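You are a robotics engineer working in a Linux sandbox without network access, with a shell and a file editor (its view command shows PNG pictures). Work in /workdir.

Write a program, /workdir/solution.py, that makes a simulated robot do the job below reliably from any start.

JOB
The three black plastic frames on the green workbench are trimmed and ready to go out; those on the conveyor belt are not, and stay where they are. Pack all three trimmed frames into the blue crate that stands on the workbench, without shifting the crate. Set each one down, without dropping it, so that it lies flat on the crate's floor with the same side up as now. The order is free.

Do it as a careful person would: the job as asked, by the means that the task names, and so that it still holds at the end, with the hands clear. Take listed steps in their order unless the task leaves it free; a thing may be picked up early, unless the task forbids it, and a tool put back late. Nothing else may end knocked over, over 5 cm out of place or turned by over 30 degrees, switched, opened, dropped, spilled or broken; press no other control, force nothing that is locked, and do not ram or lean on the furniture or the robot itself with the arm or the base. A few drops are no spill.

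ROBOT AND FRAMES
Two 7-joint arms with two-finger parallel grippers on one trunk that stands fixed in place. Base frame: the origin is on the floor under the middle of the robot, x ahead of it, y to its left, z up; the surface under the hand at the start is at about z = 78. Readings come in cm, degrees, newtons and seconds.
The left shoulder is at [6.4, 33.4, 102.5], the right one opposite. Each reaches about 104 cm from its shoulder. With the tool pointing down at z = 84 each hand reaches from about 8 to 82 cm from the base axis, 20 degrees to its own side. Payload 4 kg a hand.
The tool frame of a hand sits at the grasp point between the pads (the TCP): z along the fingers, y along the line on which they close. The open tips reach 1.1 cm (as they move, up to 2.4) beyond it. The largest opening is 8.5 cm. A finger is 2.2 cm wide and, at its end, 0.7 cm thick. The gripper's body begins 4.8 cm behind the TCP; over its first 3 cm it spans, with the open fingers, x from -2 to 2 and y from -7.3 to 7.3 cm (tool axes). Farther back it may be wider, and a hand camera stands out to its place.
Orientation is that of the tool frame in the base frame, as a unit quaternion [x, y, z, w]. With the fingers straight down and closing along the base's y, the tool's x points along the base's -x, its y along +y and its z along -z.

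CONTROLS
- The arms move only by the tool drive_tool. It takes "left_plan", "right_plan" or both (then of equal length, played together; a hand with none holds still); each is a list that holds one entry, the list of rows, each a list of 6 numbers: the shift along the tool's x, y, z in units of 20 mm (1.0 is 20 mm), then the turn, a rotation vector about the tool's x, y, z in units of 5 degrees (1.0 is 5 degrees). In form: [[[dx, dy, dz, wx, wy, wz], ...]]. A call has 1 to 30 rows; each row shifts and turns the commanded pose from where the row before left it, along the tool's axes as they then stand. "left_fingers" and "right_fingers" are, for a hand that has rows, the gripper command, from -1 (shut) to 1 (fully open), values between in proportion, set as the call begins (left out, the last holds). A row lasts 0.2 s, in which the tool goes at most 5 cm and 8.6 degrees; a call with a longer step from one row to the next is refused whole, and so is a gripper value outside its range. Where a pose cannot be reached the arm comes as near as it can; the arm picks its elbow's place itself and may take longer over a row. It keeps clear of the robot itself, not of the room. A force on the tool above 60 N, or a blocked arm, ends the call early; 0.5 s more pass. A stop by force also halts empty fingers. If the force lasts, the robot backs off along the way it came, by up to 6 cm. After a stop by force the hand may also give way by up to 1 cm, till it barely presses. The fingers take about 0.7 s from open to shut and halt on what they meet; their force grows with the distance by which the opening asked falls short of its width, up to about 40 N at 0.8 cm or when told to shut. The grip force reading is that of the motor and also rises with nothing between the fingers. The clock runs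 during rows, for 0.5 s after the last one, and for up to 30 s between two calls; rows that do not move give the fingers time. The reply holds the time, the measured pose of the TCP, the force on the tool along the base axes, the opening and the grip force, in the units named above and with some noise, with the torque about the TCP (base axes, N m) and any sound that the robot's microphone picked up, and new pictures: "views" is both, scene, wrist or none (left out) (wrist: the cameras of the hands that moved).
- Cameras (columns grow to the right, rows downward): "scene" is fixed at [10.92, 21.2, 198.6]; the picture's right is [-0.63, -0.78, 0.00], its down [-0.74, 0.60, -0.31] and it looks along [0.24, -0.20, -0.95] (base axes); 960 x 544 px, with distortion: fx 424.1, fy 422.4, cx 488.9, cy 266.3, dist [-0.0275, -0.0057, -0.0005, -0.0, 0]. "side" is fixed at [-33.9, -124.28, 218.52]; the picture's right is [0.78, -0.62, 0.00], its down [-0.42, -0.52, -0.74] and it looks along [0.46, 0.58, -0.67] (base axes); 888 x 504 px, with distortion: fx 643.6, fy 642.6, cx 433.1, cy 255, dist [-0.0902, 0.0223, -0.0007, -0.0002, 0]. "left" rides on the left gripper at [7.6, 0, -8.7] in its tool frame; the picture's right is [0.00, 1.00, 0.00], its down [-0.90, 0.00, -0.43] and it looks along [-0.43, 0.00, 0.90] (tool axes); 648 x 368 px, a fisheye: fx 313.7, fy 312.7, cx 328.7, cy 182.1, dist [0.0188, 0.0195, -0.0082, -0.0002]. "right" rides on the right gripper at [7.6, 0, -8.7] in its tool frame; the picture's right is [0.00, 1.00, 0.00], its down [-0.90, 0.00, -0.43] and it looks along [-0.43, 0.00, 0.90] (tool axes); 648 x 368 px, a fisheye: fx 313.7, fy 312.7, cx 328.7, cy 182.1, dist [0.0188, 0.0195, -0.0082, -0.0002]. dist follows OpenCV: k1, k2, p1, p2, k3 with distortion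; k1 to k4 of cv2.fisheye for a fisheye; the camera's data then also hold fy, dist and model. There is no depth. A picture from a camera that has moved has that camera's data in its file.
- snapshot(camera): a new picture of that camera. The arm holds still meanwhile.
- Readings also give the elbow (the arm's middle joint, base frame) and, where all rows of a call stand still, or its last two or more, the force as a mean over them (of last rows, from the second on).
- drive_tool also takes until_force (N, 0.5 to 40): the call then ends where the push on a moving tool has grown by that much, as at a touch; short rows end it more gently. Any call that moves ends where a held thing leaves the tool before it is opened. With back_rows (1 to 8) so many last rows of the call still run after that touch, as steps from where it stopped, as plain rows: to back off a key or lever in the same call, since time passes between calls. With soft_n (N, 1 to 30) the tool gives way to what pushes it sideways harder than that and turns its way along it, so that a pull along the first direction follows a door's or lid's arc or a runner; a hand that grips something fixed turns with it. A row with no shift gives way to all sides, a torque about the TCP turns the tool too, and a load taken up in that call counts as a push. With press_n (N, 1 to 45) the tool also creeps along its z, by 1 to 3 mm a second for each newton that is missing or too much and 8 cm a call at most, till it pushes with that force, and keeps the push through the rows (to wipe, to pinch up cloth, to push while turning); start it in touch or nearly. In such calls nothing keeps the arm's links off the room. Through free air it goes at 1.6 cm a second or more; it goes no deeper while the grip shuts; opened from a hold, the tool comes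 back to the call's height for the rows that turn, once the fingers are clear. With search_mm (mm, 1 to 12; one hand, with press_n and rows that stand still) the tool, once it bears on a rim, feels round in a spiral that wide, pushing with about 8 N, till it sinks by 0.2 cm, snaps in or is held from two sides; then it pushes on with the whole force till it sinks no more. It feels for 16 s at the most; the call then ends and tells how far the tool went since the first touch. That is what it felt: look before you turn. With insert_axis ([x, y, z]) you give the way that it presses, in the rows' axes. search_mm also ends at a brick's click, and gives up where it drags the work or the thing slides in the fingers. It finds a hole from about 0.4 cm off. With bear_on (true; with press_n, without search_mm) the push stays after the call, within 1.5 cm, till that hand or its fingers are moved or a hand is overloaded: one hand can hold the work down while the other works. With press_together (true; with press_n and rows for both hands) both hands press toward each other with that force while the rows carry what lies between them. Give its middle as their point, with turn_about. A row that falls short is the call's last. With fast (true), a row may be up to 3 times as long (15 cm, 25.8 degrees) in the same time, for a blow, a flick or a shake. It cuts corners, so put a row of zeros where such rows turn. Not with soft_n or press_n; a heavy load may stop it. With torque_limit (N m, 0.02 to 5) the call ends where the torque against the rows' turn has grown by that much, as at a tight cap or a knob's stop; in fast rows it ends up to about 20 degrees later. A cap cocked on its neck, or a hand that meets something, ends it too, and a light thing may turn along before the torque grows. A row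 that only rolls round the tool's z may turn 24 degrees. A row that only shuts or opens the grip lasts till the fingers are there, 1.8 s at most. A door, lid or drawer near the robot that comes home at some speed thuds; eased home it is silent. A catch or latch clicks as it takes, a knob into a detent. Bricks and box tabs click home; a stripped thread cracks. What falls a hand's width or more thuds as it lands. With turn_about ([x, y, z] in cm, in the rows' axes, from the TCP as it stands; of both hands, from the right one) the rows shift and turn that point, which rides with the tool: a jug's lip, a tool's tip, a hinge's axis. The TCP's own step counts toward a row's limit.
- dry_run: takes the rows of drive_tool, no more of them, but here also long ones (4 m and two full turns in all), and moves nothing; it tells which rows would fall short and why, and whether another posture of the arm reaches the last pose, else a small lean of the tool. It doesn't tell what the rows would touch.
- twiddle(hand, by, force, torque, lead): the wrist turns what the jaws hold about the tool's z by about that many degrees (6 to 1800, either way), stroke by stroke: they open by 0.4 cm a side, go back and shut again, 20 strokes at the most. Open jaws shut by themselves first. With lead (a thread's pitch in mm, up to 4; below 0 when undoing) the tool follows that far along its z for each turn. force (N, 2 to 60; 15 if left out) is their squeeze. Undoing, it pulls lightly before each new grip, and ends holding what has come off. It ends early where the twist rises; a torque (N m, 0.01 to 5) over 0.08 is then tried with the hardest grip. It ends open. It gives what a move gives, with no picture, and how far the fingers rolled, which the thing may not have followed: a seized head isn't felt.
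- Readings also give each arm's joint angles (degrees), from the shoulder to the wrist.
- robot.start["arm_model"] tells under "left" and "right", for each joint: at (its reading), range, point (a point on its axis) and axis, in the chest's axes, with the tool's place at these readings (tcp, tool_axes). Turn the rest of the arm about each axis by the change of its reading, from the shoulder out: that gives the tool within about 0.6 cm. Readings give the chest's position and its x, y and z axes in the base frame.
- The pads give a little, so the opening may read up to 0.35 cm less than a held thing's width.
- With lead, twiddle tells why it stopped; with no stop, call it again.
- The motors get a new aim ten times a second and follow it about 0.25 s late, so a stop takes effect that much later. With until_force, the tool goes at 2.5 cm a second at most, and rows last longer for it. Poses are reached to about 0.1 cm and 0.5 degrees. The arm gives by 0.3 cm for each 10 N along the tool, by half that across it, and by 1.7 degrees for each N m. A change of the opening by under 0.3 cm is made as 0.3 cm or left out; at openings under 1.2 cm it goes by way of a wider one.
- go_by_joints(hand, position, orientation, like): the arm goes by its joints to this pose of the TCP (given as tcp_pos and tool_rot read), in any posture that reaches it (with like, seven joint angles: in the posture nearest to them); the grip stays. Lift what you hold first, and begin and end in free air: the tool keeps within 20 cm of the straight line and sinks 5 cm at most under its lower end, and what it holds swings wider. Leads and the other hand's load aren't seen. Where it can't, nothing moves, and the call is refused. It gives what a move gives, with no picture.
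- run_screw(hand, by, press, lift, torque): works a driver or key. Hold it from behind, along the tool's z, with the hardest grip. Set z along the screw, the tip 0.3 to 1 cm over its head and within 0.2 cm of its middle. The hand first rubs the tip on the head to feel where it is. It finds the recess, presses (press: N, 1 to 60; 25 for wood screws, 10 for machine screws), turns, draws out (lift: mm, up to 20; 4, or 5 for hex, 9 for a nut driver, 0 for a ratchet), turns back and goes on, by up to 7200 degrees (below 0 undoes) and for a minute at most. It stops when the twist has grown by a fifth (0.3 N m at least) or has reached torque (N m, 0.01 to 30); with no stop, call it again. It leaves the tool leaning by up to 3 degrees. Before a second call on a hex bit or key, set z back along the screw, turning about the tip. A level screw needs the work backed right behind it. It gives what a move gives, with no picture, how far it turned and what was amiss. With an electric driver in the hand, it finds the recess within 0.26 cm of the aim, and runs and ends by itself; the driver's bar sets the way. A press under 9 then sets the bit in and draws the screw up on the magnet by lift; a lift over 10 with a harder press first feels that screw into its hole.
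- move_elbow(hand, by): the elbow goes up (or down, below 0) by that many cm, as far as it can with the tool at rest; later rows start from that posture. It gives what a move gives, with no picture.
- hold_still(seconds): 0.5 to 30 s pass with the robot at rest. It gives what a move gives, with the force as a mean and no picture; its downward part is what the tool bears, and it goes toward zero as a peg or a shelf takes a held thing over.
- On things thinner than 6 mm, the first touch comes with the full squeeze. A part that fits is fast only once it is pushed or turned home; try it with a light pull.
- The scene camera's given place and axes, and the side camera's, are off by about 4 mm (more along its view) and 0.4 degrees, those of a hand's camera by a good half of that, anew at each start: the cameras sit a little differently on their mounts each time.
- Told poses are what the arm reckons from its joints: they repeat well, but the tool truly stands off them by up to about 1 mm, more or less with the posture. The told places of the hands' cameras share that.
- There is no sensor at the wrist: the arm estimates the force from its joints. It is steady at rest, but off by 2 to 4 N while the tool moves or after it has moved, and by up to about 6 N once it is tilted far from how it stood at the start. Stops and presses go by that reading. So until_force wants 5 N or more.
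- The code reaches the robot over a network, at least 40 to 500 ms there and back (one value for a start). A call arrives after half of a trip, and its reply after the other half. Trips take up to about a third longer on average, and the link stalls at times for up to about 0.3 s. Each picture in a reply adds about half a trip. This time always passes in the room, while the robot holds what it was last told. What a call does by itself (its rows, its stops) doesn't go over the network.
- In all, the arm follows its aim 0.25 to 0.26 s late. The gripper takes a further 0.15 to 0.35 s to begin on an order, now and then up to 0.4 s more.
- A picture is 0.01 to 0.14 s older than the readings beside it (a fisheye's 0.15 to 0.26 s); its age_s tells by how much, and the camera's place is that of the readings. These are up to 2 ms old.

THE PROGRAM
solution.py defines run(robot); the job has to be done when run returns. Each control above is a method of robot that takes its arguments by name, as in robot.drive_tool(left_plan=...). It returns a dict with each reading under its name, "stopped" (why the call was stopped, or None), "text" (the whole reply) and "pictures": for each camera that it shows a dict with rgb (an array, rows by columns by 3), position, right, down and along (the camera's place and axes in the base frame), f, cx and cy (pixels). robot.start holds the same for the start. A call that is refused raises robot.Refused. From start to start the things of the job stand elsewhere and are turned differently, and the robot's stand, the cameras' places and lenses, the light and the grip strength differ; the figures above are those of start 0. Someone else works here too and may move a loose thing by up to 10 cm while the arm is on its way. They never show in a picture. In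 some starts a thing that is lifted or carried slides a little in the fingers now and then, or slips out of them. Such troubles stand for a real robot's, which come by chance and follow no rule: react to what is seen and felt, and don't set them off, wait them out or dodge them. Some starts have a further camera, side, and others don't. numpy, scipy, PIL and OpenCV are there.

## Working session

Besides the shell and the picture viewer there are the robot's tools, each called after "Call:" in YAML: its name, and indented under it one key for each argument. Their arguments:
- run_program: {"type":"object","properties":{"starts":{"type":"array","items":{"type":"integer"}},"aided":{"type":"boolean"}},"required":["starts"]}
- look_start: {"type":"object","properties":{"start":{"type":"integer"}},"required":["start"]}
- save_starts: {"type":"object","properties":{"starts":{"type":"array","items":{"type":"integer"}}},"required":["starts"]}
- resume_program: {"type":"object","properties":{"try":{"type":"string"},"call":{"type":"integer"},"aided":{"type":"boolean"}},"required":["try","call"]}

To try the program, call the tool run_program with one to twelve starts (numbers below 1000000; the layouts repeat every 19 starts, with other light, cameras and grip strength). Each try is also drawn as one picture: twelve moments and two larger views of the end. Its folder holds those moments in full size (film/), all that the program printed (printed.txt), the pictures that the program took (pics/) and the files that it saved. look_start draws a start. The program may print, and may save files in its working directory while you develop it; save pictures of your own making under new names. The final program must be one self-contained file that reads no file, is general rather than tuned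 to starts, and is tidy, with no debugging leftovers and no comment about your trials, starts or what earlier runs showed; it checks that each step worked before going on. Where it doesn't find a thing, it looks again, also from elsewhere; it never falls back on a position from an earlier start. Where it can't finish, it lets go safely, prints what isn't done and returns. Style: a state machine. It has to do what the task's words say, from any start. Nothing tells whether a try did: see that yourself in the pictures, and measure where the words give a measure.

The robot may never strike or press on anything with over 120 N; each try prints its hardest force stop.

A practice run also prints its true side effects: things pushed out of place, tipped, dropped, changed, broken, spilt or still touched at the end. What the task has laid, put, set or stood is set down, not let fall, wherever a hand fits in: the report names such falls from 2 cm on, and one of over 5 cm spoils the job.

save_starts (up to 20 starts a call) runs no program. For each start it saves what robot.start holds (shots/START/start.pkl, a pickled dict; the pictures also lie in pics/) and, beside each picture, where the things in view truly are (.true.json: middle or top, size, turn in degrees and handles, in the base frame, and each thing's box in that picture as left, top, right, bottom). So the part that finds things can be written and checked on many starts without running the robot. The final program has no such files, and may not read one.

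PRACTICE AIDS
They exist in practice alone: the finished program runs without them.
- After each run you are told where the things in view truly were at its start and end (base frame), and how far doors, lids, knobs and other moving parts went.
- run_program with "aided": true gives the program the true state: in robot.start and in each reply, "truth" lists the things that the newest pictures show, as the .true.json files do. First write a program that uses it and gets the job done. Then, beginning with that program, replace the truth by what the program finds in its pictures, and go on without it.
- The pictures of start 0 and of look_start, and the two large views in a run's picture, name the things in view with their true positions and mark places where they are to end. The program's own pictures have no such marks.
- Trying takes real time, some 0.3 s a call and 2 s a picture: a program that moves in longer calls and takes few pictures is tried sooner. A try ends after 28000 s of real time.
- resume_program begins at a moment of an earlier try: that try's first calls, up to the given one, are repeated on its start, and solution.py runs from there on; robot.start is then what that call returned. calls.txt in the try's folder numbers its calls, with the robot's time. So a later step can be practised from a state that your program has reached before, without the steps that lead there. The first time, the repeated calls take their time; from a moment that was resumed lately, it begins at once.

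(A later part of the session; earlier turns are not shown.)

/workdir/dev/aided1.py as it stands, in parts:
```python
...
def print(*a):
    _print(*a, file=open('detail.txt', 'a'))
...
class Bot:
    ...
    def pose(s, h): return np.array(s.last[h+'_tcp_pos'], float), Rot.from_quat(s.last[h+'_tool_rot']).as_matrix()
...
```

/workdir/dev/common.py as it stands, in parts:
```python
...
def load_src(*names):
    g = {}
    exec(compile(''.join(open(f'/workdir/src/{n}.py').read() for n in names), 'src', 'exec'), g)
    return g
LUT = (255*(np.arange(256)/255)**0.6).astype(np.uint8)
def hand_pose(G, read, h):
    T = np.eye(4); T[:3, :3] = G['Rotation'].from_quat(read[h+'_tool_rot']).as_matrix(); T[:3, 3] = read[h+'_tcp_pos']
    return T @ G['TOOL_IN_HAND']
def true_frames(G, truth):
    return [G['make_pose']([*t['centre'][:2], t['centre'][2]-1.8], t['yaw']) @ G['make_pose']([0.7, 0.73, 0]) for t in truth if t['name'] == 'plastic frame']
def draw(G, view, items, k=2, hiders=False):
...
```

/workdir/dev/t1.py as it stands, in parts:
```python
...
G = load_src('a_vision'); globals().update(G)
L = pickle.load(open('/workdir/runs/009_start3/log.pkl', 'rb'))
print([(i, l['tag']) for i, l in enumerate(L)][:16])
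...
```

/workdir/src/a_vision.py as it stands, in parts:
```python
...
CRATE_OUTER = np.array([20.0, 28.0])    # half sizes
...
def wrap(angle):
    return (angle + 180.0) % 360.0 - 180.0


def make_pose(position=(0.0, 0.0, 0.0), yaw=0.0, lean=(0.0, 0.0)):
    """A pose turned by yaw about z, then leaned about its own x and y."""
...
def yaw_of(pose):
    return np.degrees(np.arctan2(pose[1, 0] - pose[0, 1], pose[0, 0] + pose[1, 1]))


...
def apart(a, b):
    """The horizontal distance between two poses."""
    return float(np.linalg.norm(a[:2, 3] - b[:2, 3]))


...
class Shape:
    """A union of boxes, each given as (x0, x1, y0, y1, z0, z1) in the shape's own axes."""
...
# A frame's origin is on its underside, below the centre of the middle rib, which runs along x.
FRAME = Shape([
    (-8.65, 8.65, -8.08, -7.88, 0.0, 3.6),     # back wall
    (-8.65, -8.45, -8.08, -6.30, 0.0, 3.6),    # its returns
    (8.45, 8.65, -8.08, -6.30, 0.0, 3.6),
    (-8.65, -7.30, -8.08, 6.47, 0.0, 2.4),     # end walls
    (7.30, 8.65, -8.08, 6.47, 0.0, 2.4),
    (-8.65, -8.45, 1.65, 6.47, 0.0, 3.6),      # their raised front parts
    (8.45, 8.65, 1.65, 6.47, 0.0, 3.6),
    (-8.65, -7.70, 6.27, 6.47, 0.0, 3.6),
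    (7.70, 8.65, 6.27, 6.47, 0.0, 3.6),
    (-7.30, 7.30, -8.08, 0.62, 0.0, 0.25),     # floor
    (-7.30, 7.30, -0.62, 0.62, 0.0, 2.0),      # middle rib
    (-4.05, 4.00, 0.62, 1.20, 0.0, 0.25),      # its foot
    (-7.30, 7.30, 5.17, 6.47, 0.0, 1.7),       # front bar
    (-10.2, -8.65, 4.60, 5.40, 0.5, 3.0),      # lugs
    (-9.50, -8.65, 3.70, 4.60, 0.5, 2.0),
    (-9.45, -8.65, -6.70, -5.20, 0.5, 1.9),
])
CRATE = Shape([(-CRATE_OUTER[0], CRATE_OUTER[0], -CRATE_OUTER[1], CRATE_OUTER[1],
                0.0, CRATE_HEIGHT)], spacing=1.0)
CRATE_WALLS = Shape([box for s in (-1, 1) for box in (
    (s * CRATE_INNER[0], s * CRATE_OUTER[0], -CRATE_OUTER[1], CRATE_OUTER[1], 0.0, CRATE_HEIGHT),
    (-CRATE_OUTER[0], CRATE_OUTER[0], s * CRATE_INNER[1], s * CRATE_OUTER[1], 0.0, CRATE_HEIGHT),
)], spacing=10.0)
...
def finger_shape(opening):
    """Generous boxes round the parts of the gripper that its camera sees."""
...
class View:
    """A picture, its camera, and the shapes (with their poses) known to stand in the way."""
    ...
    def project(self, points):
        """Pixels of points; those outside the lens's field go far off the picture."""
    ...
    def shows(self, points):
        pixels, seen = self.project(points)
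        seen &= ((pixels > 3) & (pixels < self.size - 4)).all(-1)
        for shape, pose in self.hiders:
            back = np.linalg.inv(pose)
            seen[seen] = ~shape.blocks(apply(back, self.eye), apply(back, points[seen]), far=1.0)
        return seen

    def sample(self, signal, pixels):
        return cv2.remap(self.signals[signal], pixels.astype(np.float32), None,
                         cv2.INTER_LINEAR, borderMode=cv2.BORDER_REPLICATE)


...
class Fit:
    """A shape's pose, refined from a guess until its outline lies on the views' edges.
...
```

```bash
cd /workdir; cat dev/common.py; echo ------; cat dev/aided1.py; echo ------; cat dev/t2.py
```

```text
import sys, pickle, glob, numpy as np, cv2
def load_src(*names):
    g = {}
    exec(compile(''.join(open(f'/workdir/src/{n}.py').read() for n in names), 'src', 'exec'), g)
    return g
LUT = (255*(np.arange(256)/255)**0.6).astype(np.uint8)
def hand_pose(G, read, h):
    T = np.eye(4); T[:3, :3] = G['Rotation'].from_quat(read[h+'_tool_rot']).as_matrix(); T[:3, 3] = read[h+'_tcp_pos']
    return T @ G['TOOL_IN_HAND']
def true_frames(G, truth):
    return [G['make_pose']([*t['centre'][:2], t['centre'][2]-1.8], t['yaw']) @ G['make_pose']([0.7, 0.73, 0]) for t in truth if t['name'] == 'plastic frame']
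def draw(G, view, items, k=2, hiders=False):
    im = LUT[cv2.resize(np.ascontiguousarray(view.picture['rgb'][..., ::-1]), None, fx=k, fy=k, interpolation=cv2.INTER_CUBIC)]
    for shape, pose, col in items:
        p, _, o = shape.outline(G['apply'](np.linalg.inv(pose), view.eye))
        P = G['apply'](pose, p); ok = view.shows(P)
        for (u, v), s in zip(view.project(P)[0], ok):
            if abs(u) < 3000 and abs(v) < 3000: cv2.circle(im, (int(((u+.5)*k-.5)*16), int(((v+.5)*k-.5)*16)), 16, col if s else (0, 255, 255), -1, cv2.LINE_AA, 4)
    return im
------
import numpy as np, pickle
from scipy.spatial.transform import Rotation as Rot
_print = print
def print(*a):
    _print(*a, file=open('detail.txt', 'a'))
SH = {'left': np.array([6.2, 33.4]), 'right': np.array([6.2, -33.4])}
def down_rot(yaw): return Rot.from_euler('z', yaw, degrees=True).as_matrix() @ np.diag([-1., 1., -1.])
def rot2(a): a = np.radians(a); return np.array([[np.cos(a), -np.sin(a)], [np.sin(a), np.cos(a)]])
def wrap(a): return (a+180) % 360-180
def az(h, p): d = np.array(p[:2])-SH[h]; return np.degrees(np.arctan2(d[1], d[0]))
def clamp(h, xy, z):
    d = np.array(xy[:2], float)-SH[h]; r = np.linalg.norm(d); m = np.sqrt(71.0**2-(z-71.5)**2)
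    return SH[h]+d*min(1, m/r)
class Bot:
    def __init__(s, robot): s.r = robot; s.last = robot.start; s.log = []; s.seen = None
    def pose(s, h): return np.array(s.last[h+'_tcp_pos'], float), Rot.from_quat(s.last[h+'_tool_rot']).as_matrix()
    def yaw(s, h):
        p, R = s.pose(h); y = np.degrees(np.arctan2(-R[1, 0], -R[0, 0]))
        e = 180+az(h, p)+s.last[h+'_joint angles'][6]*(1 if h == 'right' else -1)
        return e+wrap(y-e)
    def move(s, h, p1, yaw=None, step=4.0, turn=7.5, fingers=None, **kw):
        p0, R = s.pose(h); y0 = s.yaw(h); yaw = y0 if yaw is None else yaw; p1 = np.array(p1, float)
        n = max(2, int(np.ceil(max(np.linalg.norm(p1-p0)/step, abs(yaw-y0)/turn)))+2)
        w = np.minimum(1, np.minimum(np.arange(n)+1, n-np.arange(n))/2.0); t = np.cumsum(w)/w.sum()
        rows = []; p = p0
        for f in t:
            q = p0+(p1-p0)*f; Q = down_rot(y0+(yaw-y0)*f)
            rows.append([*map(float, R.T @ (q-p)/2), *map(float, Rot.from_matrix(R.T @ Q).as_rotvec(degrees=True)/5)]); p, R = q, Q
        for i in range(0, len(rows), 30):
            a = {h+'_plan': [rows[i:i+30]]}
            if fingers is not None: a[h+'_fingers'] = fingers
            s.last = s.r.drive_tool(**a, **kw)
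            extra = [l for l in s.last['text'].split('\n') if not l.startswith(('left_', 'right_', 'time_s', 'chest')) and 'joints allow' not in l and 'changed by as much' not in l]
            if extra: print('  !', s.last['time_s'], extra, s.last[h+'_tcp_pos'], s.last[h+'_finger_gap'])
            if s.last['stopped']: break
        return s.last
    def grip(s, h, v):
        s.last = s.r.drive_tool(**{h+'_plan': [[[0]*6]], h+'_fingers': v}); return s.last
    def snap(s, cam, tag=''):
        r = s.r.snapshot(camera=cam)
        s.log.append(dict(tag=tag, cam=cam, pic=r['pictures'][cam], truth=r.get('truth'), read={k: v for k, v in s.last.items() if k not in ('pictures', 'truth', 'arm_model')}))
        s.seen = r['truth']; return r
    def frames(s): return [t for t in s.seen if t['name'] == 'plastic frame']
    def near(s, c): return min(s.frames(), key=lambda t: np.linalg.norm(np.array(t['centre'][:2])-c[:2]))
def short(f): return f['centre'], f['yaw'], f['tilt']
def run(robot):
    b = Bot(robot)
    try: job(b, robot)
    finally: pickle.dump(b.log, open('log.pkl', 'wb'))
def job(b, robot):
    home = {'left': [38, 45, 118], 'right': [38, -50, 118]}
    for h in SH:
        p, _ = b.pose(h); b.move(h, [*p[:2], max(p[2], 110)])
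        d = p[:2]-SH[h]; b.move(h, [*(SH[h]+d/np.linalg.norm(d)*40), 119])
        a = az(h, home[h])
        b.last = robot.go_by_joints(hand=h, position=home[h], orientation=list(Rot.from_matrix(down_rot(180+a)).as_quat()), like=[a if h == 'right' else -a, 10, 0, 80, 0, 90, 0])
        print(h, b.last['time_s'], b.last[h+'_joint angles'])
    b.snap('scene', 'scene')
    crate = [t.get('top', t.get('centre')) for t in robot.start['truth'] if t['name'] == 'blue crate'][0]
    todo = []
    for h in SH:
        for xy, z in ((home[h], 118), ([62, home[h][1]], 112)):
            b.move(h, [*clamp(h, xy, z), z], 180+az(h, xy)); b.snap(h, 'survey')
            for f in b.frames():
                if all(np.linalg.norm(np.array(f['centre'])-g['centre']) > 11 for g in todo): todo.append(f)
        b.move(h, home[h])
    print('crate', crate, [short(f) for f in todo])
    todo.sort(key=lambda f: -f['centre'][1])
    for f, sy in zip(todo, (16.5, -16.5, 0)):
        h = 'left' if f['centre'][1] > 0 else 'right'
        for attempt in range(4):
            ok = True
            for z in (110, 88):
                g = np.array(f['centre'][:2])+rot2(f['yaw']) @ [1.0, 0.73]
                a = 180+az(h, g); ty = a+(f['yaw']-a+90) % 180-90
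                b.move(h, [*clamp(h, g, z), z], ty, fingers=-0.46); b.snap(h, 'hover' if z > 100 else 'pre')
                f2 = b.near(g)
                if short(f2) != short(f): print('MOVED at', z, b.last['time_s'], short(f), short(f2)); f = f2; ok = False; break
            if not ok:
                p, _ = b.pose(h); b.move(h, [*clamp(h, p, 110), 110]); continue
            r = b.move(h, [*g, 80.85], step=0.6, until_force=6); z0 = r[h+'_tcp_pos'][2]
            r = b.grip(h, -1); b.snap(h, 'shut'); f2 = b.near(g)
            print('grip', h, r['time_s'], z0, r[h+'_finger_gap'], r[h+'_gripper_force'], short(f), short(f2))
            def rel(tag):
                b.snap(h, tag); p, R = b.pose(h); t = b.near(p)
                d = R.T @ (np.array(t['centre'])-p)
                print('  ', tag, b.last['time_s'], d.round(1), t['tilt'], b.last[h+'_finger_gap'], b.last[h+'_gripper_force'])
                return t
            b.move(h, [*g, 87], step=1.5); f2 = rel('lift')
            if b.last[h+'_finger_gap'] > 0.5:
                b.move(h, [*clamp(h, g, 111), 111], step=3); f2 = rel('top')
            side = 1 if abs(wrap(ty-f['yaw'])) > 90 else -1
            s = np.array([crate[0]-4, crate[1]+sy+side*0.73])
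            if b.last[h+'_finger_gap'] > 0.5:
                b.move(h, [*s, 111], 180, step=3); f2 = rel('over'); b.snap('scene', 'over')
            if b.last[h+'_finger_gap'] > 0.5:
                b.move(h, [*s, 85], 180, step=3); f2 = rel('low')
            if b.last[h+'_finger_gap'] < 0.5:
                print('LOST', short(f2)); f = f2
                p, _ = b.pose(h); b.move(h, [*p[:2], max(p[2], 95)]); b.move(h, [*clamp(h, p, 111), 111]); b.snap(h, 'lost'); f = b.near(p); print('  now', short(f))
                if f['tilt'] > 5 or abs(f['centre'][1]-crate[1]) < 28: break
                continue
            r = b.move(h, [*s, 80.5], 180, step=0.4, until_force=6); z1 = r[h+'_tcp_pos'][2]
            b.grip(h, -0.46); b.move(h, [*s, 89], step=2); b.snap(h, 'placed')
            print('set', z1, short(b.near(s)), r[h+'_elbow'], r[h+'_joint angles'])
            b.move(h, [*s, 112]); b.snap(h, 'check')
            break
        b.move(h, home[h], 180+az(h, home[h]), fingers=1)
    b.snap('scene', 'end')
    print('end', b.last['time_s'], [short(f) for f in b.frames()], [t.get('top', t.get('centre')) for t in b.seen if t['name'] == 'blue crate'])
------
from common import *
from collections import defaultdict
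from scipy.optimize import least_squares
G = load_src('a_vision'); globals().update(G)
# fit a 6-dof mount per run and hand to the true frame poses, then list the mean miss per model edge
def mounted(l, d, H):
    v = l['_v']; A = np.array([l['pic'][k] for k in ('right', 'down', 'along')], float)
    v.eye = np.array(l['pic']['position'])+H[:3, :3] @ d[:3]
    v.axes = Rotation.from_rotvec(d[3:], degrees=True).as_matrix() @ A
    return v
stat = defaultdict(list); mounts = {}
for run in sorted(glob.glob('/workdir/runs/00[89]_*')):
    L = pickle.load(open(run+'/log.pkl', 'rb'))
    for h in ('left', 'right'):
        items = []
        for l in L:
            if l['cam'] != h or l['tag'] not in ('survey', 'hover', 'pre', 'placed', 'check', 'shut'): continue
            H = hand_pose(G, l['read'], h)
            l['_v'] = View(l['pic'], hiders=[(finger_shape(l['read'][h+'_finger_gap']), H)])
            for T in true_frames(G, l['truth']):
                if apart(T, H) < 18 and (abs(T[1, 3]) > 27) == (abs(H[1, 3]) > 27) and Fit([l['_v']], FRAME, 'black', T, [1, 1, 0, 0, 0, 3], .6).support > .6: items.append((l, H, T))
        d = np.zeros(6)
        for span in (.7, .4, .3):
            E = [Edges(mounted(l, d, H), FRAME, T, 'black', span) for l, H, T in items]
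            def res(d):
                out = []
                for e, (l, H, T) in zip(E, items): mounted(l, d, H); out.append(e.misses(T)*e.strength)
                return np.concatenate(out+[d*0.1])
            d = least_squares(res, d, loss='cauchy', f_scale=span/4).x
        mounts[run, h] = d
        for l, H, T in items:
            e = Edges(mounted(l, d, H), FRAME, T, 'black', .45); m = e.misses(T)
            S = FRAME.edge_samples
            for p, mi, s in zip(e.points, m, e.strength):
                k = np.abs(S[:, 0]-p).sum(1).argmin(); ax = S[k, 1].argmax()
                key = tuple('*' if i == ax else round(float(p[i]), 2) for i in range(3))+(tuple((S[k, 2]+S[k, 3]).astype(int).tolist()),)
                stat[key].append((mi, s))
pickle.dump(mounts, open('mounts.pkl', 'wb'))
M = np.array(list(mounts.values())); print('mount mean', M.mean(0).round(2), 'sd', M.std(0).round(2))
for k, v in sorted(stat.items(), key=lambda kv: -len(kv[1]))[:38]:
    v = np.array(v); ok = v[:, 1] > .5
    print(k, len(v), 'hit %.2f' % ok.mean(), 'too big by %.2f' % np.median(v[ok, 0]), 'iqr %.2f' % np.subtract(*np.percentile(v[ok, 0], [75, 25])))
```

```bash
cd /workdir/dev; cat > m4.py <<'EOF'
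from common import *
L = pickle.load(open('/workdir/runs/009_start3/log.pkl','rb'))
print([(l['tag'], l['cam']) for l in L])
sel = [l for l in L if l['cam'] in ('left','right')][:12]
ims = [cv2.putText(LUT[np.ascontiguousarray(l['pic']['rgb'][..., ::-1])].copy(), l['tag']+' '+l['cam'], (5,20), 0, .7, (0,255,255), 2) for l in sel]
cv2.imwrite('m1.png', np.vstack([np.hstack(ims[i:i+3]) for i in range(0,12,3)]))
s = pickle.load(open('/workdir/shots/3/start.pkl','rb'))
print(s.keys()); print({k:(v.keys()) for k,v in s['pictures'].items()})
print(L[0]['truth'])
EOF
python m4.py
```

```text
[('scene', 'scene'), ('survey', 'left'), ('survey', 'left'), ('survey', 'right'), ('survey', 'right'), ('hover', 'left'), ('pre', 'left'), ('shut', 'left'), ('lift', 'left'), ('top', 'left'), ('over', 'left'), ('over', 'scene'), ('low', 'left'), ('placed', 'left'), ('check', 'left'), ('hover', 'right'), ('pre', 'right'), ('shut', 'right'), ('lift', 'right'), ('top', 'right'), ('over', 'right'), ('over', 'scene'), ('low', 'right'), ('placed', 'right'), ('check', 'right'), ('hover', 'right'), ('pre', 'right'), ('shut', 'right'), ('lift', 'right'), ('top', 'right'), ('over', 'right'), ('over', 'scene'), ('low', 'right'), ('placed', 'right'), ('check', 'right'), ('end', 'scene')]
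dict_keys(['stopped', 'text', 'time_s', 'left_tcp_pos', 'left_tool_rot', 'left_wrist_force', 'left_wrist_torque', 'left_finger_gap', 'left_gripper_force', 'left_joint angles', 'left_elbow', 'right_tcp_pos', 'right_tool_rot', 'right_wrist_force', 'right_wrist_torque', 'right_finger_gap', 'right_gripper_force', 'right_joint angles', 'right_elbow', 'chest position', 'chest axes', 'pictures', 'arm_model'])
{'scene': dict_keys(['position', 'right', 'down', 'along', 'f', 'cx', 'cy', 'fy', 'dist', 'model', 'age_s', 'rgb']), 'right': dict_keys(['position', 'right', 'down', 'along', 'f', 'cx', 'cy', 'fy', 'dist', 'model', 'age_s', 'rgb']), 'left': dict_keys(['position', 'right', 'down', 'along', 'f', 'cx', 'cy', 'fy', 'dist', 'model', 'age_s', 'rgb']), 'side': dict_keys(['position', 'right', 'down', 'along', 'f', 'cx', 'cy', 'fy', 'dist', 'model', 'age_s', 'rgb'])}
[{'name': 'plastic frame', 'centre': [61.1, -50.3, 79.8], 'size': [19.0, 15.0, 3.6], 'yaw': 6.0, 'tilt': 0, 'foot_top_z': [78.0, 81.6]}, {'name': 'blue crate', 'top': [52.0, 0.0, 78.6], 'size': [48.0, 32.0], 'yaw': -90.0}, {'name': 'plastic frame', 'centre': [37.8, -43.9, 79.8], 'size': [19.0, 15.0, 3.6], 'yaw': 24.0, 'tilt': 0, 'foot_top_z': [78.0, 81.6]}, {'name': 'plastic frame', 'centre': [35.6, 45.4, 79.8], 'size': [19.0, 15.0, 3.6], 'yaw': 49.0, 'tilt': 0, 'foot_top_z': [78.0, 81.6]}, {'name': 'stretch film roll', 'centre': [63.0, 51.0, 90.5], 'size': [10.0, 9.8, 25.0], 'yaw': -90.0, 'tilt': 0, 'foot_top_z': [78.0, 103.0]}, {'name': 'sprue nippers', 'centre': [37.1, -70.2, 78.5], 'size': [15.0, 3.5, 1.3], 'yaw': -90.0, 'tilt': 0, 'foot_top_z': [77.9, 79.1]}, {'name': 'black nipper handle', 'centre': [41.3, -69.9, 78.5], 'moves': 'turns', 'axis': [0.0, 0.0, -1.0], 'pivot': [38.0, -75.0, 78.5], 'now': 20.0, 'shut_open':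 [0.0, 20.0]}]
```

View /workdir/dev/m1.png

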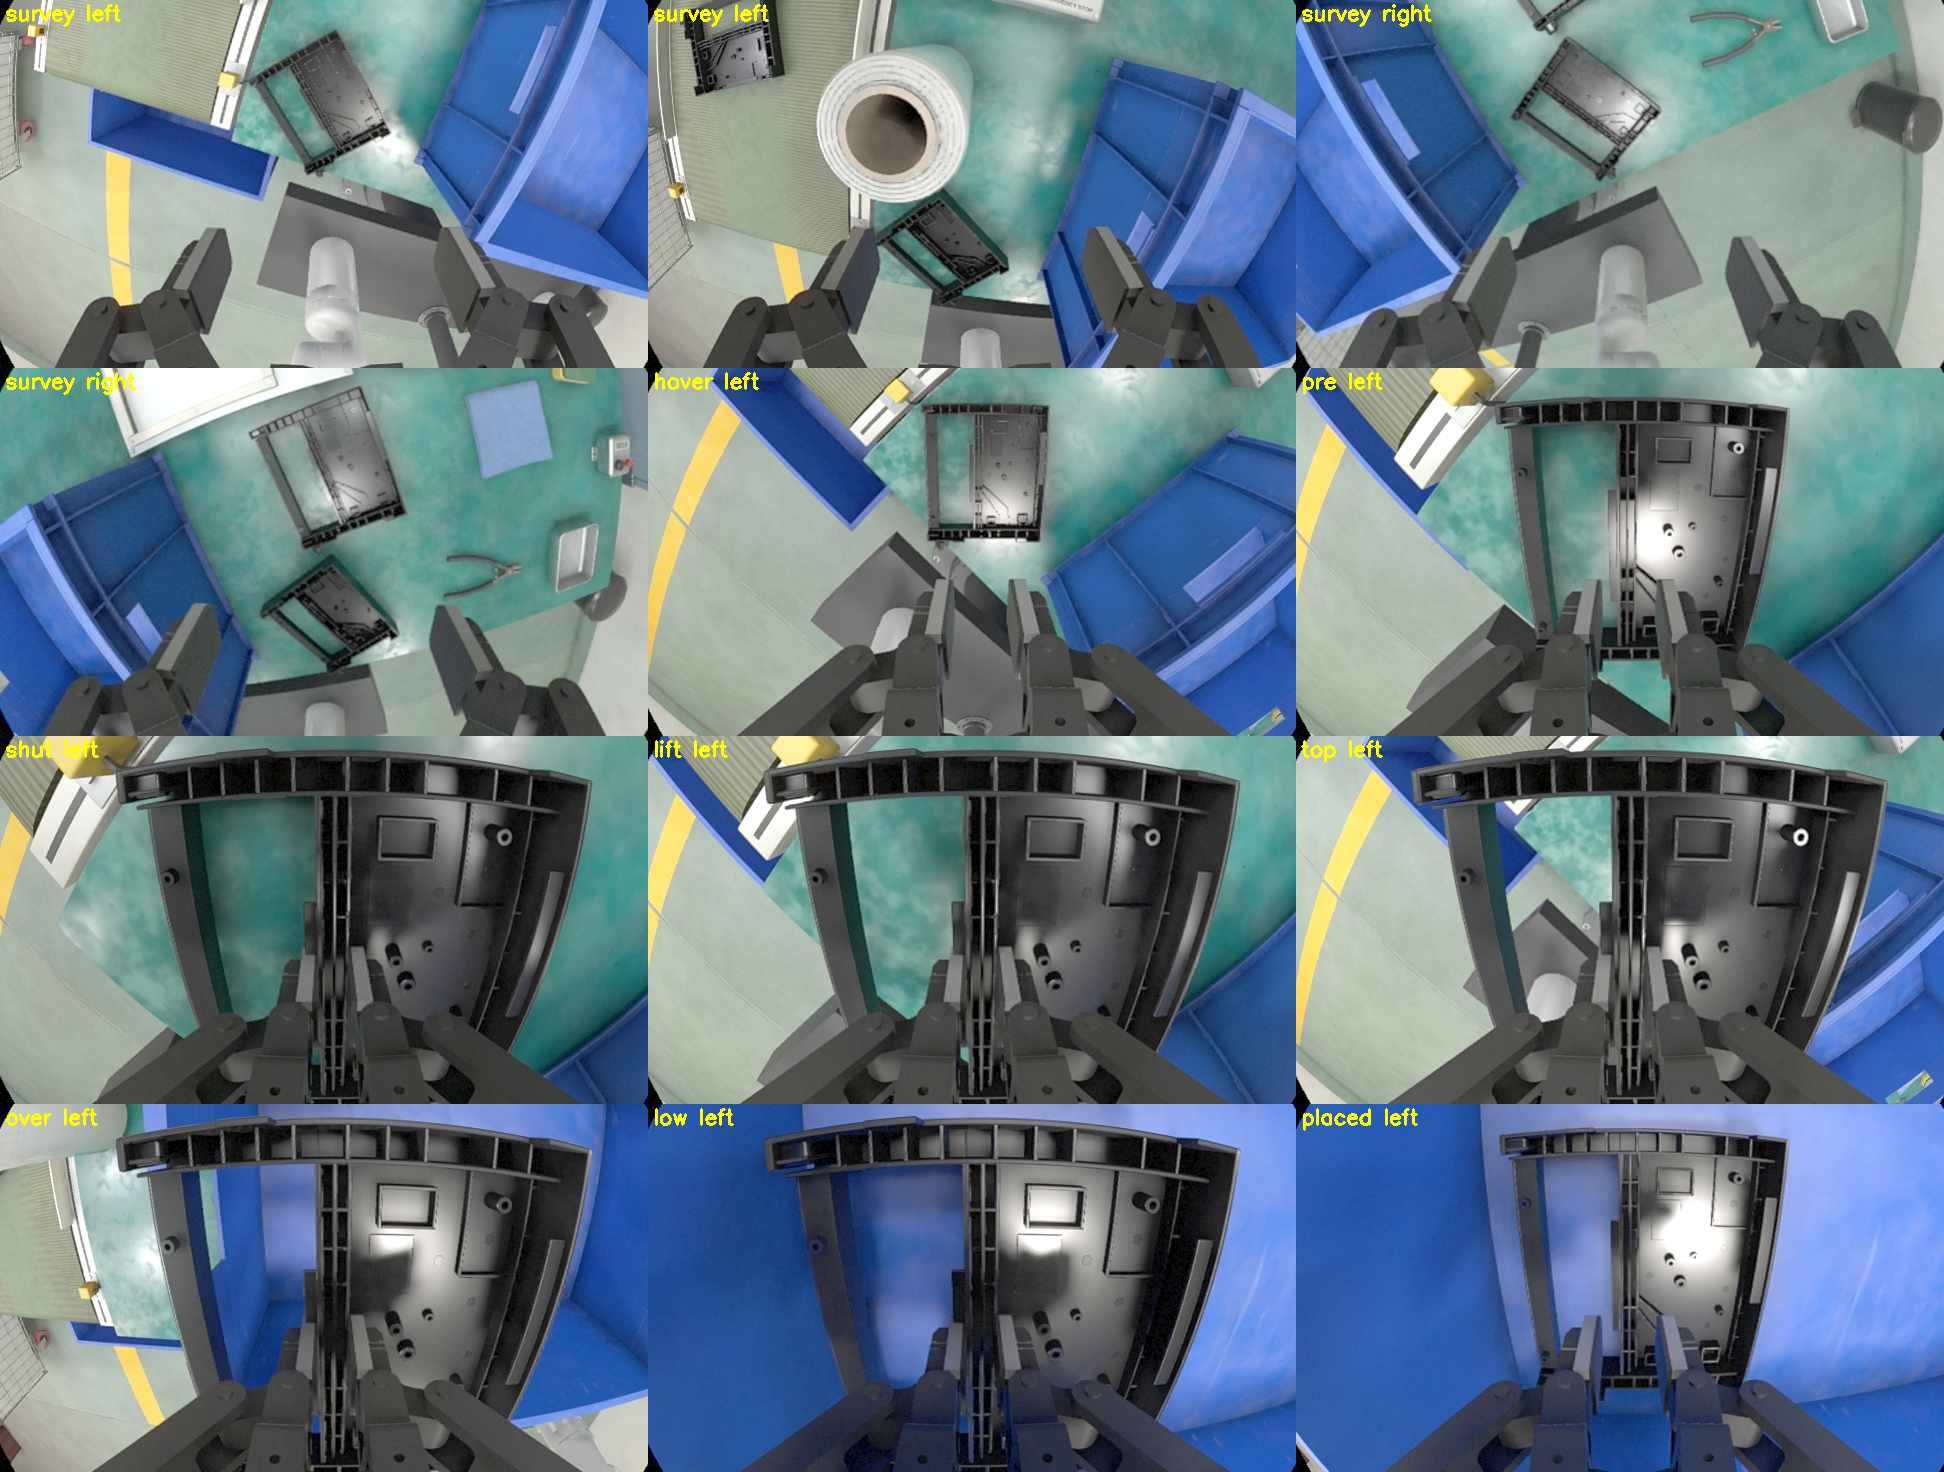

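View /workdir/start0/pics/000_scene.png

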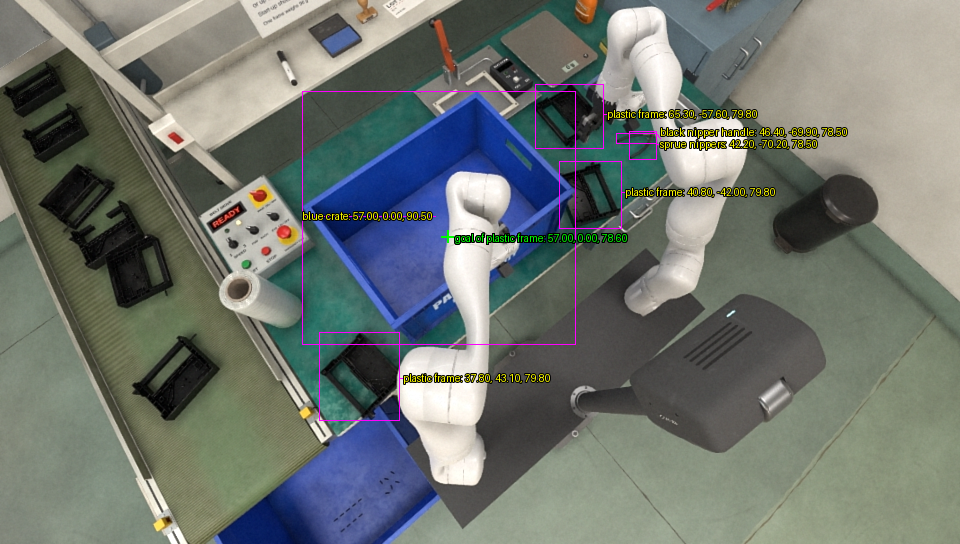

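```bash
cd /workdir; python - <<'EOF'
import re
p='src/a_vision.py'; s=open(p).read()
old=s[s.index("FRAME = Shape(["):s.index("CRATE = Shape(")]
new='''FRAME = Shape([
    (-8.65, 8.65, -8.10, -7.90, 0.0, 3.6),     # back wall
    (-8.65, -8.45, -8.10, -6.30, 0.0, 3.6),    # its returns
    (8.45, 8.65, -8.10, -6.30, 0.0, 3.6),
    (-8.65, -7.40, -8.10, 6.55, 0.0, 2.4),     # end walls
    (7.40, 8.65, -8.10, 6.55, 0.0, 2.4),
    (-8.65, -8.45, 1.65, 6.55, 0.0, 3.6),      # their raised front parts
    (8.45, 8.65, 1.65, 6.55, 0.0, 3.6),
    (-8.65, -7.70, 6.35, 6.55, 0.0, 3.6),
    (7.70, 8.65, 6.35, 6.55, 0.0, 3.6),
    (-7.40, 7.40, -8.10, 0.60, 0.0, 0.25),     # floor
    (-7.40, 7.40, -0.60, 0.60, 0.0, 2.0),      # middle rib
    (-3.40, 3.40, 0.60, 1.20, 0.0, 0.25),      # its foot
    (-7.40, 7.40, 5.24, 6.55, 0.0, 1.7),       # front bar
    (-10.2, -8.65, 4.60, 5.40, 0.5, 3.0),      # lugs
    (-9.50, -8.65, 3.70, 4.60, 0.5, 2.0),
    (-9.45, -8.65, -6.70, -5.20, 0.5, 1.9),
])
'''
s=s.replace(old,new)
s+='''

CELL = 0.5
GRID = np.stack(np.meshgrid(np.arange(5.0, 105.0, CELL), np.arange(-100.0, 100.0, CELL), [0.0],
                            indexing="ij"), -1)[:, :, 0]


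def plan_map(view, signal, heights):
    """A signal's logarithm over GRID, low where a thing fills both heights, and what is seen."""
    layers = [GRID + [0.0, 0.0, height] for height in heights]
    level = np.max([view.sample(signal, view.project(layer)[0]) for layer in layers], 0)
    return np.log(level), np.all([view.shows(layer) for layer in layers], 0)


def guesses(level, seen, shape, height, rim, count):
    """The poses at which a shape's footprint stands out most from a rim round it in a plan map."""
    half = int((np.linalg.norm(shape.corners[:, :2], axis=1).max() + rim) / CELL)
    offsets = np.moveaxis(np.mgrid[-half:half + 1, -half:half + 1], 0, -1) * CELL
    seen = seen.astype(np.float32)
    yaws = np.arange(-180.0, 180.0, 10.0)
    scores = []
    for yaw in yaws:
        local = (offsets @ make_pose(yaw=yaw)[:2, :2])[:, :, None]
        beyond = np.maximum(shape.low[:, :2] - local, local - shape.high[:, :2])
        distance = beyond.max(3).min(2)
        means, shares = [], []
        for part in (distance < 0.1, (distance > 0.5) & (distance < rim)):
            kernel = (part / part.sum()).astype(np.float32)
            total, share = (cv2.filter2D(image, -1, kernel, borderType=cv2.BORDER_CONSTANT)
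                            for image in (level.astype(np.float32) * seen, seen))
            means.append(total / np.maximum(share, 0.01))
            shares.append(share)
        scores.append((means[1] - means[0]) * np.clip(4.0 * np.minimum(*shares) - 1.2, 0.0, 1.0))
    best, turn = np.max(scores, 0), np.argmax(scores, 0)
    poses = []
    while len(poses) < count and best.max() > 0.2:
        cell = np.unravel_index(best.argmax(), best.shape)
        poses.append(make_pose(GRID[cell] + [0.0, 0.0, height], yaws[turn[cell]]))
        poses[-1][3, 3] = 1.0
        best[np.linalg.norm(GRID - GRID[cell], axis=2) < 5.0] = 0.0
    return poses
'''
open(p,'w').write(s)
EOF
cd dev; cat > t3.py <<'EOF'
from common import *
import time
G = load_src('a_vision'); globals().update(G)
FLIP = make_pose([0,-1.55,0],180)
tot=0; miss=0; t0=time.time(); n=0
fp=[]; tp=[]
for run in sorted(glob.glob('/workdir/runs/00[89]_*')):
    L = pickle.load(open(run+'/log.pkl', 'rb'))
    cr = [t for l in L for t in l['truth'] if t['name']=='blue crate'][0]; cr = cr.get('top', cr.get('centre'))
    CP = make_pose([cr[0],cr[1],78])
    for i,l in enumerate(L):
        if l['tag'] not in ('survey','hover','scene','check','end'): continue
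        h=l['cam']; hid=[(CRATE_WALLS,CP)]
        if h!='scene': hid.append((finger_shape(l['read'][h+'_finger_gap']), hand_pose(G,l['read'],h)))
        v = View(l['pic'], hiders=hid); n+=1
        lev, seen = plan_map(v,'grey',(78.3,80.0))
        gs = guesses(lev, seen, FRAME, 78.0, 2.0, 8)
        TF = true_frames(G, l['truth'])
        found=set()
        for k,g in enumerate(gs):
            if (np.abs(g[:2,3]-CP[:2,3])<CRATE_OUTER).all(): g[2,3]=78.6
            f = max((Fit([v],FRAME,'black',g@F,[2,2,0,0,0,8],1.5) for F in (np.eye(4),FLIP)), key=lambda f:f.support)
            j = [j for j,T in enumerate(TF) if apart(T,f.pose)<1.2 and abs(wrap(yaw_of(T)-yaw_of(f.pose)))<5]
            if j: found.add(j[0]); tp.append((f.support,f.shown,k,h=='scene'))
            else: fp.append((round(f.support,2),round(f.shown,2),k,run[-7:],i,l['tag'],f.pose[:2,3].round().tolist(), round(min([apart(T,f.pose) for T in TF]+[99]))))
        for j,T in enumerate(TF):
            f=Fit([v],FRAME,'black',T,[1,1,0,0,0,3],.6)
            if f.shown>.5 and f.support>.6:
                tot+=1
                if j not in found: miss+=1; print('miss',run[-7:],i,l['tag'],T[:2,3].round(),round(f.shown,2),round(f.support,2),[round(apart(g,T),1) for g in gs if apart(g,T)<9])
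print(tot,miss,(time.time()-t0)/n)
tp=np.array(tp); print('tp support pct',np.percentile(tp[tp[:,3]==0,0],[0,2,5,10,50]).round(2),np.percentile(tp[tp[:,3]==1,0],[0,2,5,10,50]).round(2),'rank',np.bincount(tp[:,2].astype(int)))
for f in sorted([f for f in fp if f[6][1]<62],reverse=True)[:25]: print(f)
print('belt'); 
for f in sorted([f for f in fp if f[6][1]>=62],reverse=True)[:6]: print(f)
EOF
python t3.py
```

```text
miss start10 0 scene [ 62. -52.] 1.0 0.64 [1.8, 7.7]
miss start10 0 scene [ 39. -42.] 0.85 0.81 [1.7, 8.6]
miss start10 0 scene [38. 40.] 0.78 0.89 [1.0, 6.5, 8.6]
miss start10 38 end [ 48. -16.] 1.0 0.91 [1.7, 7.1]
miss start11 0 scene [ 63. -55.] 1.0 0.99 [1.6, 6.0]
miss start11 1 survey [38. 38.] 1.0 0.7 [8.3, 3.7]
miss _start2 0 scene [ 31. -44.] 1.0 0.9 [1.7, 8.9]
miss _start2 35 end [43.  6.] 1.0 0.95 [1.1]
miss _start2 35 end [43. 21.] 1.0 0.93 [0.9, 6.6]
miss _start5 24 check [ 53. -16.] 1.0 0.88 []
miss _start8 0 scene [52. 36.] 0.55 0.92 []
miss _start8 2 survey [52. 36.] 1.0 0.62 [8.2, 2.3]
242 12 1.1429269793849663
tp support pct [0.52 0.69 0.72 0.77 0.88] [0.46 0.67 0.71 0.76 0.89] rank [126  40  29  18  16   8   4   2]
(1.0, 0.87, 0, '_start4', 0, 'scene', [39.0, -53.0], 1)
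(0.99, 1.0, 1, 'start11', 0, 'scene', [63.0, -57.0], 1)
(0.97, 1.0, 2, 'start10', 0, 'scene', [62.0, -54.0], 1)
(0.95, 1.0, 4, '_start2', 35, 'end', [42.0, 4.0], 1)
(0.95, 1.0, 0, 'start10', 38, 'end', [48.0, 15.0], 1)
(0.93, 1.0, 0, '_start6', 35, 'end', [53.0, 12.0], 2)
(0.93, 1.0, 0, '_start2', 35, 'end', [43.0, 20.0], 1)
(0.92, 0.81, 5, '_start6', 0, 'scene', [64.0, -44.0], 2)
(0.91, 1.0, 1, 'start10', 38, 'end', [48.0, -17.0], 1)
(0.9, 1.0, 1, '_start2', 0, 'scene', [31.0, -46.0], 1)
(0.9, 0.78, 0, 'start10', 0, 'scene', [38.0, 39.0], 1)
(0.89, 0.98, 0, '_start6', 0, 'scene', [39.0, -48.0], 2)
(0.88, 1.0, 1, '_start6', 35, 'end', [54.0, -4.0], 2)
(0.86, 1.0, 2, '_start6', 0, 'scene', [43.0, 44.0], 2)
(0.83, 1.0, 6, '_start6', 35, 'end', [53.0, -19.0], 2)
(0.82, 0.85, 1, 'start10', 0, 'scene', [39.0, -44.0], 1)
(0.77, 0.63, 2, '_start7', 24, 'check', [43.0, 23.0], 7)
(0.74, 0.64, 3, '_start6', 24, 'check', [53.0, 18.0], 8)
(0.74, 0.64, 2, 'start10', 24, 'check', [49.0, 23.0], 7)
(0.73, 0.62, 3, '_start5', 24, 'check', [54.0, 24.0], 8)
(0.73, 0.55, 4, 'start10', 38, 'end', [48.0, -25.0], 9)
(0.72, 0.64, 3, '_start7', 34, 'check', [43.0, 24.0], 8)
(0.72, 0.64, 3, '_start5', 34, 'check', [54.0, 24.0], 8)
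(0.7, 0.77, 3, '_start8', 15, 'hover', [66.0, -61.0], 2)
(0.7, 0.64, 2, '_start2', 34, 'check', [44.0, 29.0], 8)
belt
(1.0, 0.51, 3, '_start2', 5, 'hover', [61.0, 90.0], 51)
(0.99, 0.58, 2, 'start10', 5, 'hover', [66.0, 84.0], 52)
(0.94, 1.0, 3, '_start2', 35, 'end', [61.0, 87.0], 69)
(0.94, 1.0, 2, '_start2', 0, 'scene', [61.0, 87.0], 49)
(0.92, 1.0, 4, '_start8', 35, 'end', [72.0, 81.0], 71)
(0.92, 1.0, 2, '_start8', 0, 'scene', [72.0, 81.0], 49)
```

```bash
cd /workdir/dev; cat > t4.py <<'EOF'
from common import *
G = load_src('a_vision'); globals().update(G)
FLIP = make_pose([0,-1.55,0],180)
ims=[]
for run,i in (('009_start11',1),('009_start5',24),('009_start8',2),('009_start7',24),('009_start8',15),('009_start10',24)):
    L = pickle.load(open('/workdir/runs/'+run+'/log.pkl', 'rb')); l=L[i]
    cr = [t for l in L for t in l['truth'] if t['name']=='blue crate'][0]; cr = cr.get('top', cr.get('centre'))
    CP = make_pose([cr[0],cr[1],78]); h=l['cam']
    v = View(l['pic'], hiders=[(CRATE_WALLS,CP),(finger_shape(l['read'][h+'_finger_gap']), hand_pose(G,l['read'],h))])
    lev, seen = plan_map(v,'grey',(78.3,80.0))
    gs = guesses(lev, seen, FRAME, 78.0, 2.0, 8); it=[]
    for g in gs:
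        if (np.abs(g[:2,3]-CP[:2,3])<CRATE_OUTER).all(): g[2,3]=78.6
        f = max((Fit([v],FRAME,'black',g@F,[2,2,0,0,0,8],1.5) for F in (np.eye(4),FLIP)), key=lambda f:f.support)
        print(run,g[:2,3],round(yaw_of(g)),round(f.support,2),round(f.shown,2))
        if f.support>.55: it.append((FRAME,f.pose,(0,0,255)))
    im=draw(G,v,it,k=1)
    m=np.clip((lev-3)*80,0,255).astype(np.uint8)*seen
    m=cv2.resize(cv2.cvtColor(m.astype(np.uint8),cv2.COLOR_GRAY2BGR)[::-1,::-1][20:204],None,fx=2,fy=2)
    m=np.pad(m,((0,368-m.shape[0]),(0,0),(0,0)))
    ims.append(np.hstack([im,m]))
cv2.imwrite('m1.png',np.vstack(ims[:3])); cv2.imwrite('m2.png',np.vstack(ims[3:]))
EOF
python t4.py | head -30
```

```text
009_start11 [28.5 22.5] -90 0.33 0.68
009_start11 [48. 35.] -100 0.22 0.73
009_start11 [41.  30.5] 90 0.15 0.67
009_start11 [46. 28.] -110 0.19 0.61
009_start11 [41. 36.] 90 0.16 0.86
009_start11 [28.5 27.5] -90 0.28 0.89
009_start11 [12.5 45.5] 0 0.22 0.94
009_start11 [21. 22.] 90 0.2 0.81
009_start5 [53.5 17. ] -180 0.93 1.0
009_start5 [ 60.  -53.5] 80 0.9 0.75
009_start5 [ 67. -55.] -100 0.58 0.55
009_start5 [53.5 23. ] -180 0.73 0.62
009_start5 [61. 24.] -90 0.22 0.61
009_start5 [61.5 19. ] -90 0.23 0.76
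009_start5 [46. 24.] 100 0.32 0.47
009_start5 [ 61.  -47.5] 80 0.56 0.55
009_start8 [72.  44.5] -150 0.13 0.58
009_start8 [71.5 49.5] 0 0.14 0.63
009_start8 [44.5 32.5] 100 0.17 0.91
009_start8 [66.5 50. ] 40 0.11 0.84
009_start8 [71. 87.] 0 0.27 0.54
009_start8 [27.5 37.5] -100 0.26 0.72
009_start8 [51.  33.5] -80 0.29 0.95
009_start8 [67.5 42. ] -170 0.15 0.77
009_start7 [43. 17.] -180 0.92 1.0
009_start7 [50.5 24.5] -90 0.2 0.62
009_start7 [43.  23.5] 0 0.77 0.63
009_start7 [ 42.5 -16. ] 0 0.86 1.0
009_start7 [51.  18.5] -90 0.18 0.86
009_start7 [35. 23.] 110 0.35 0.41
```

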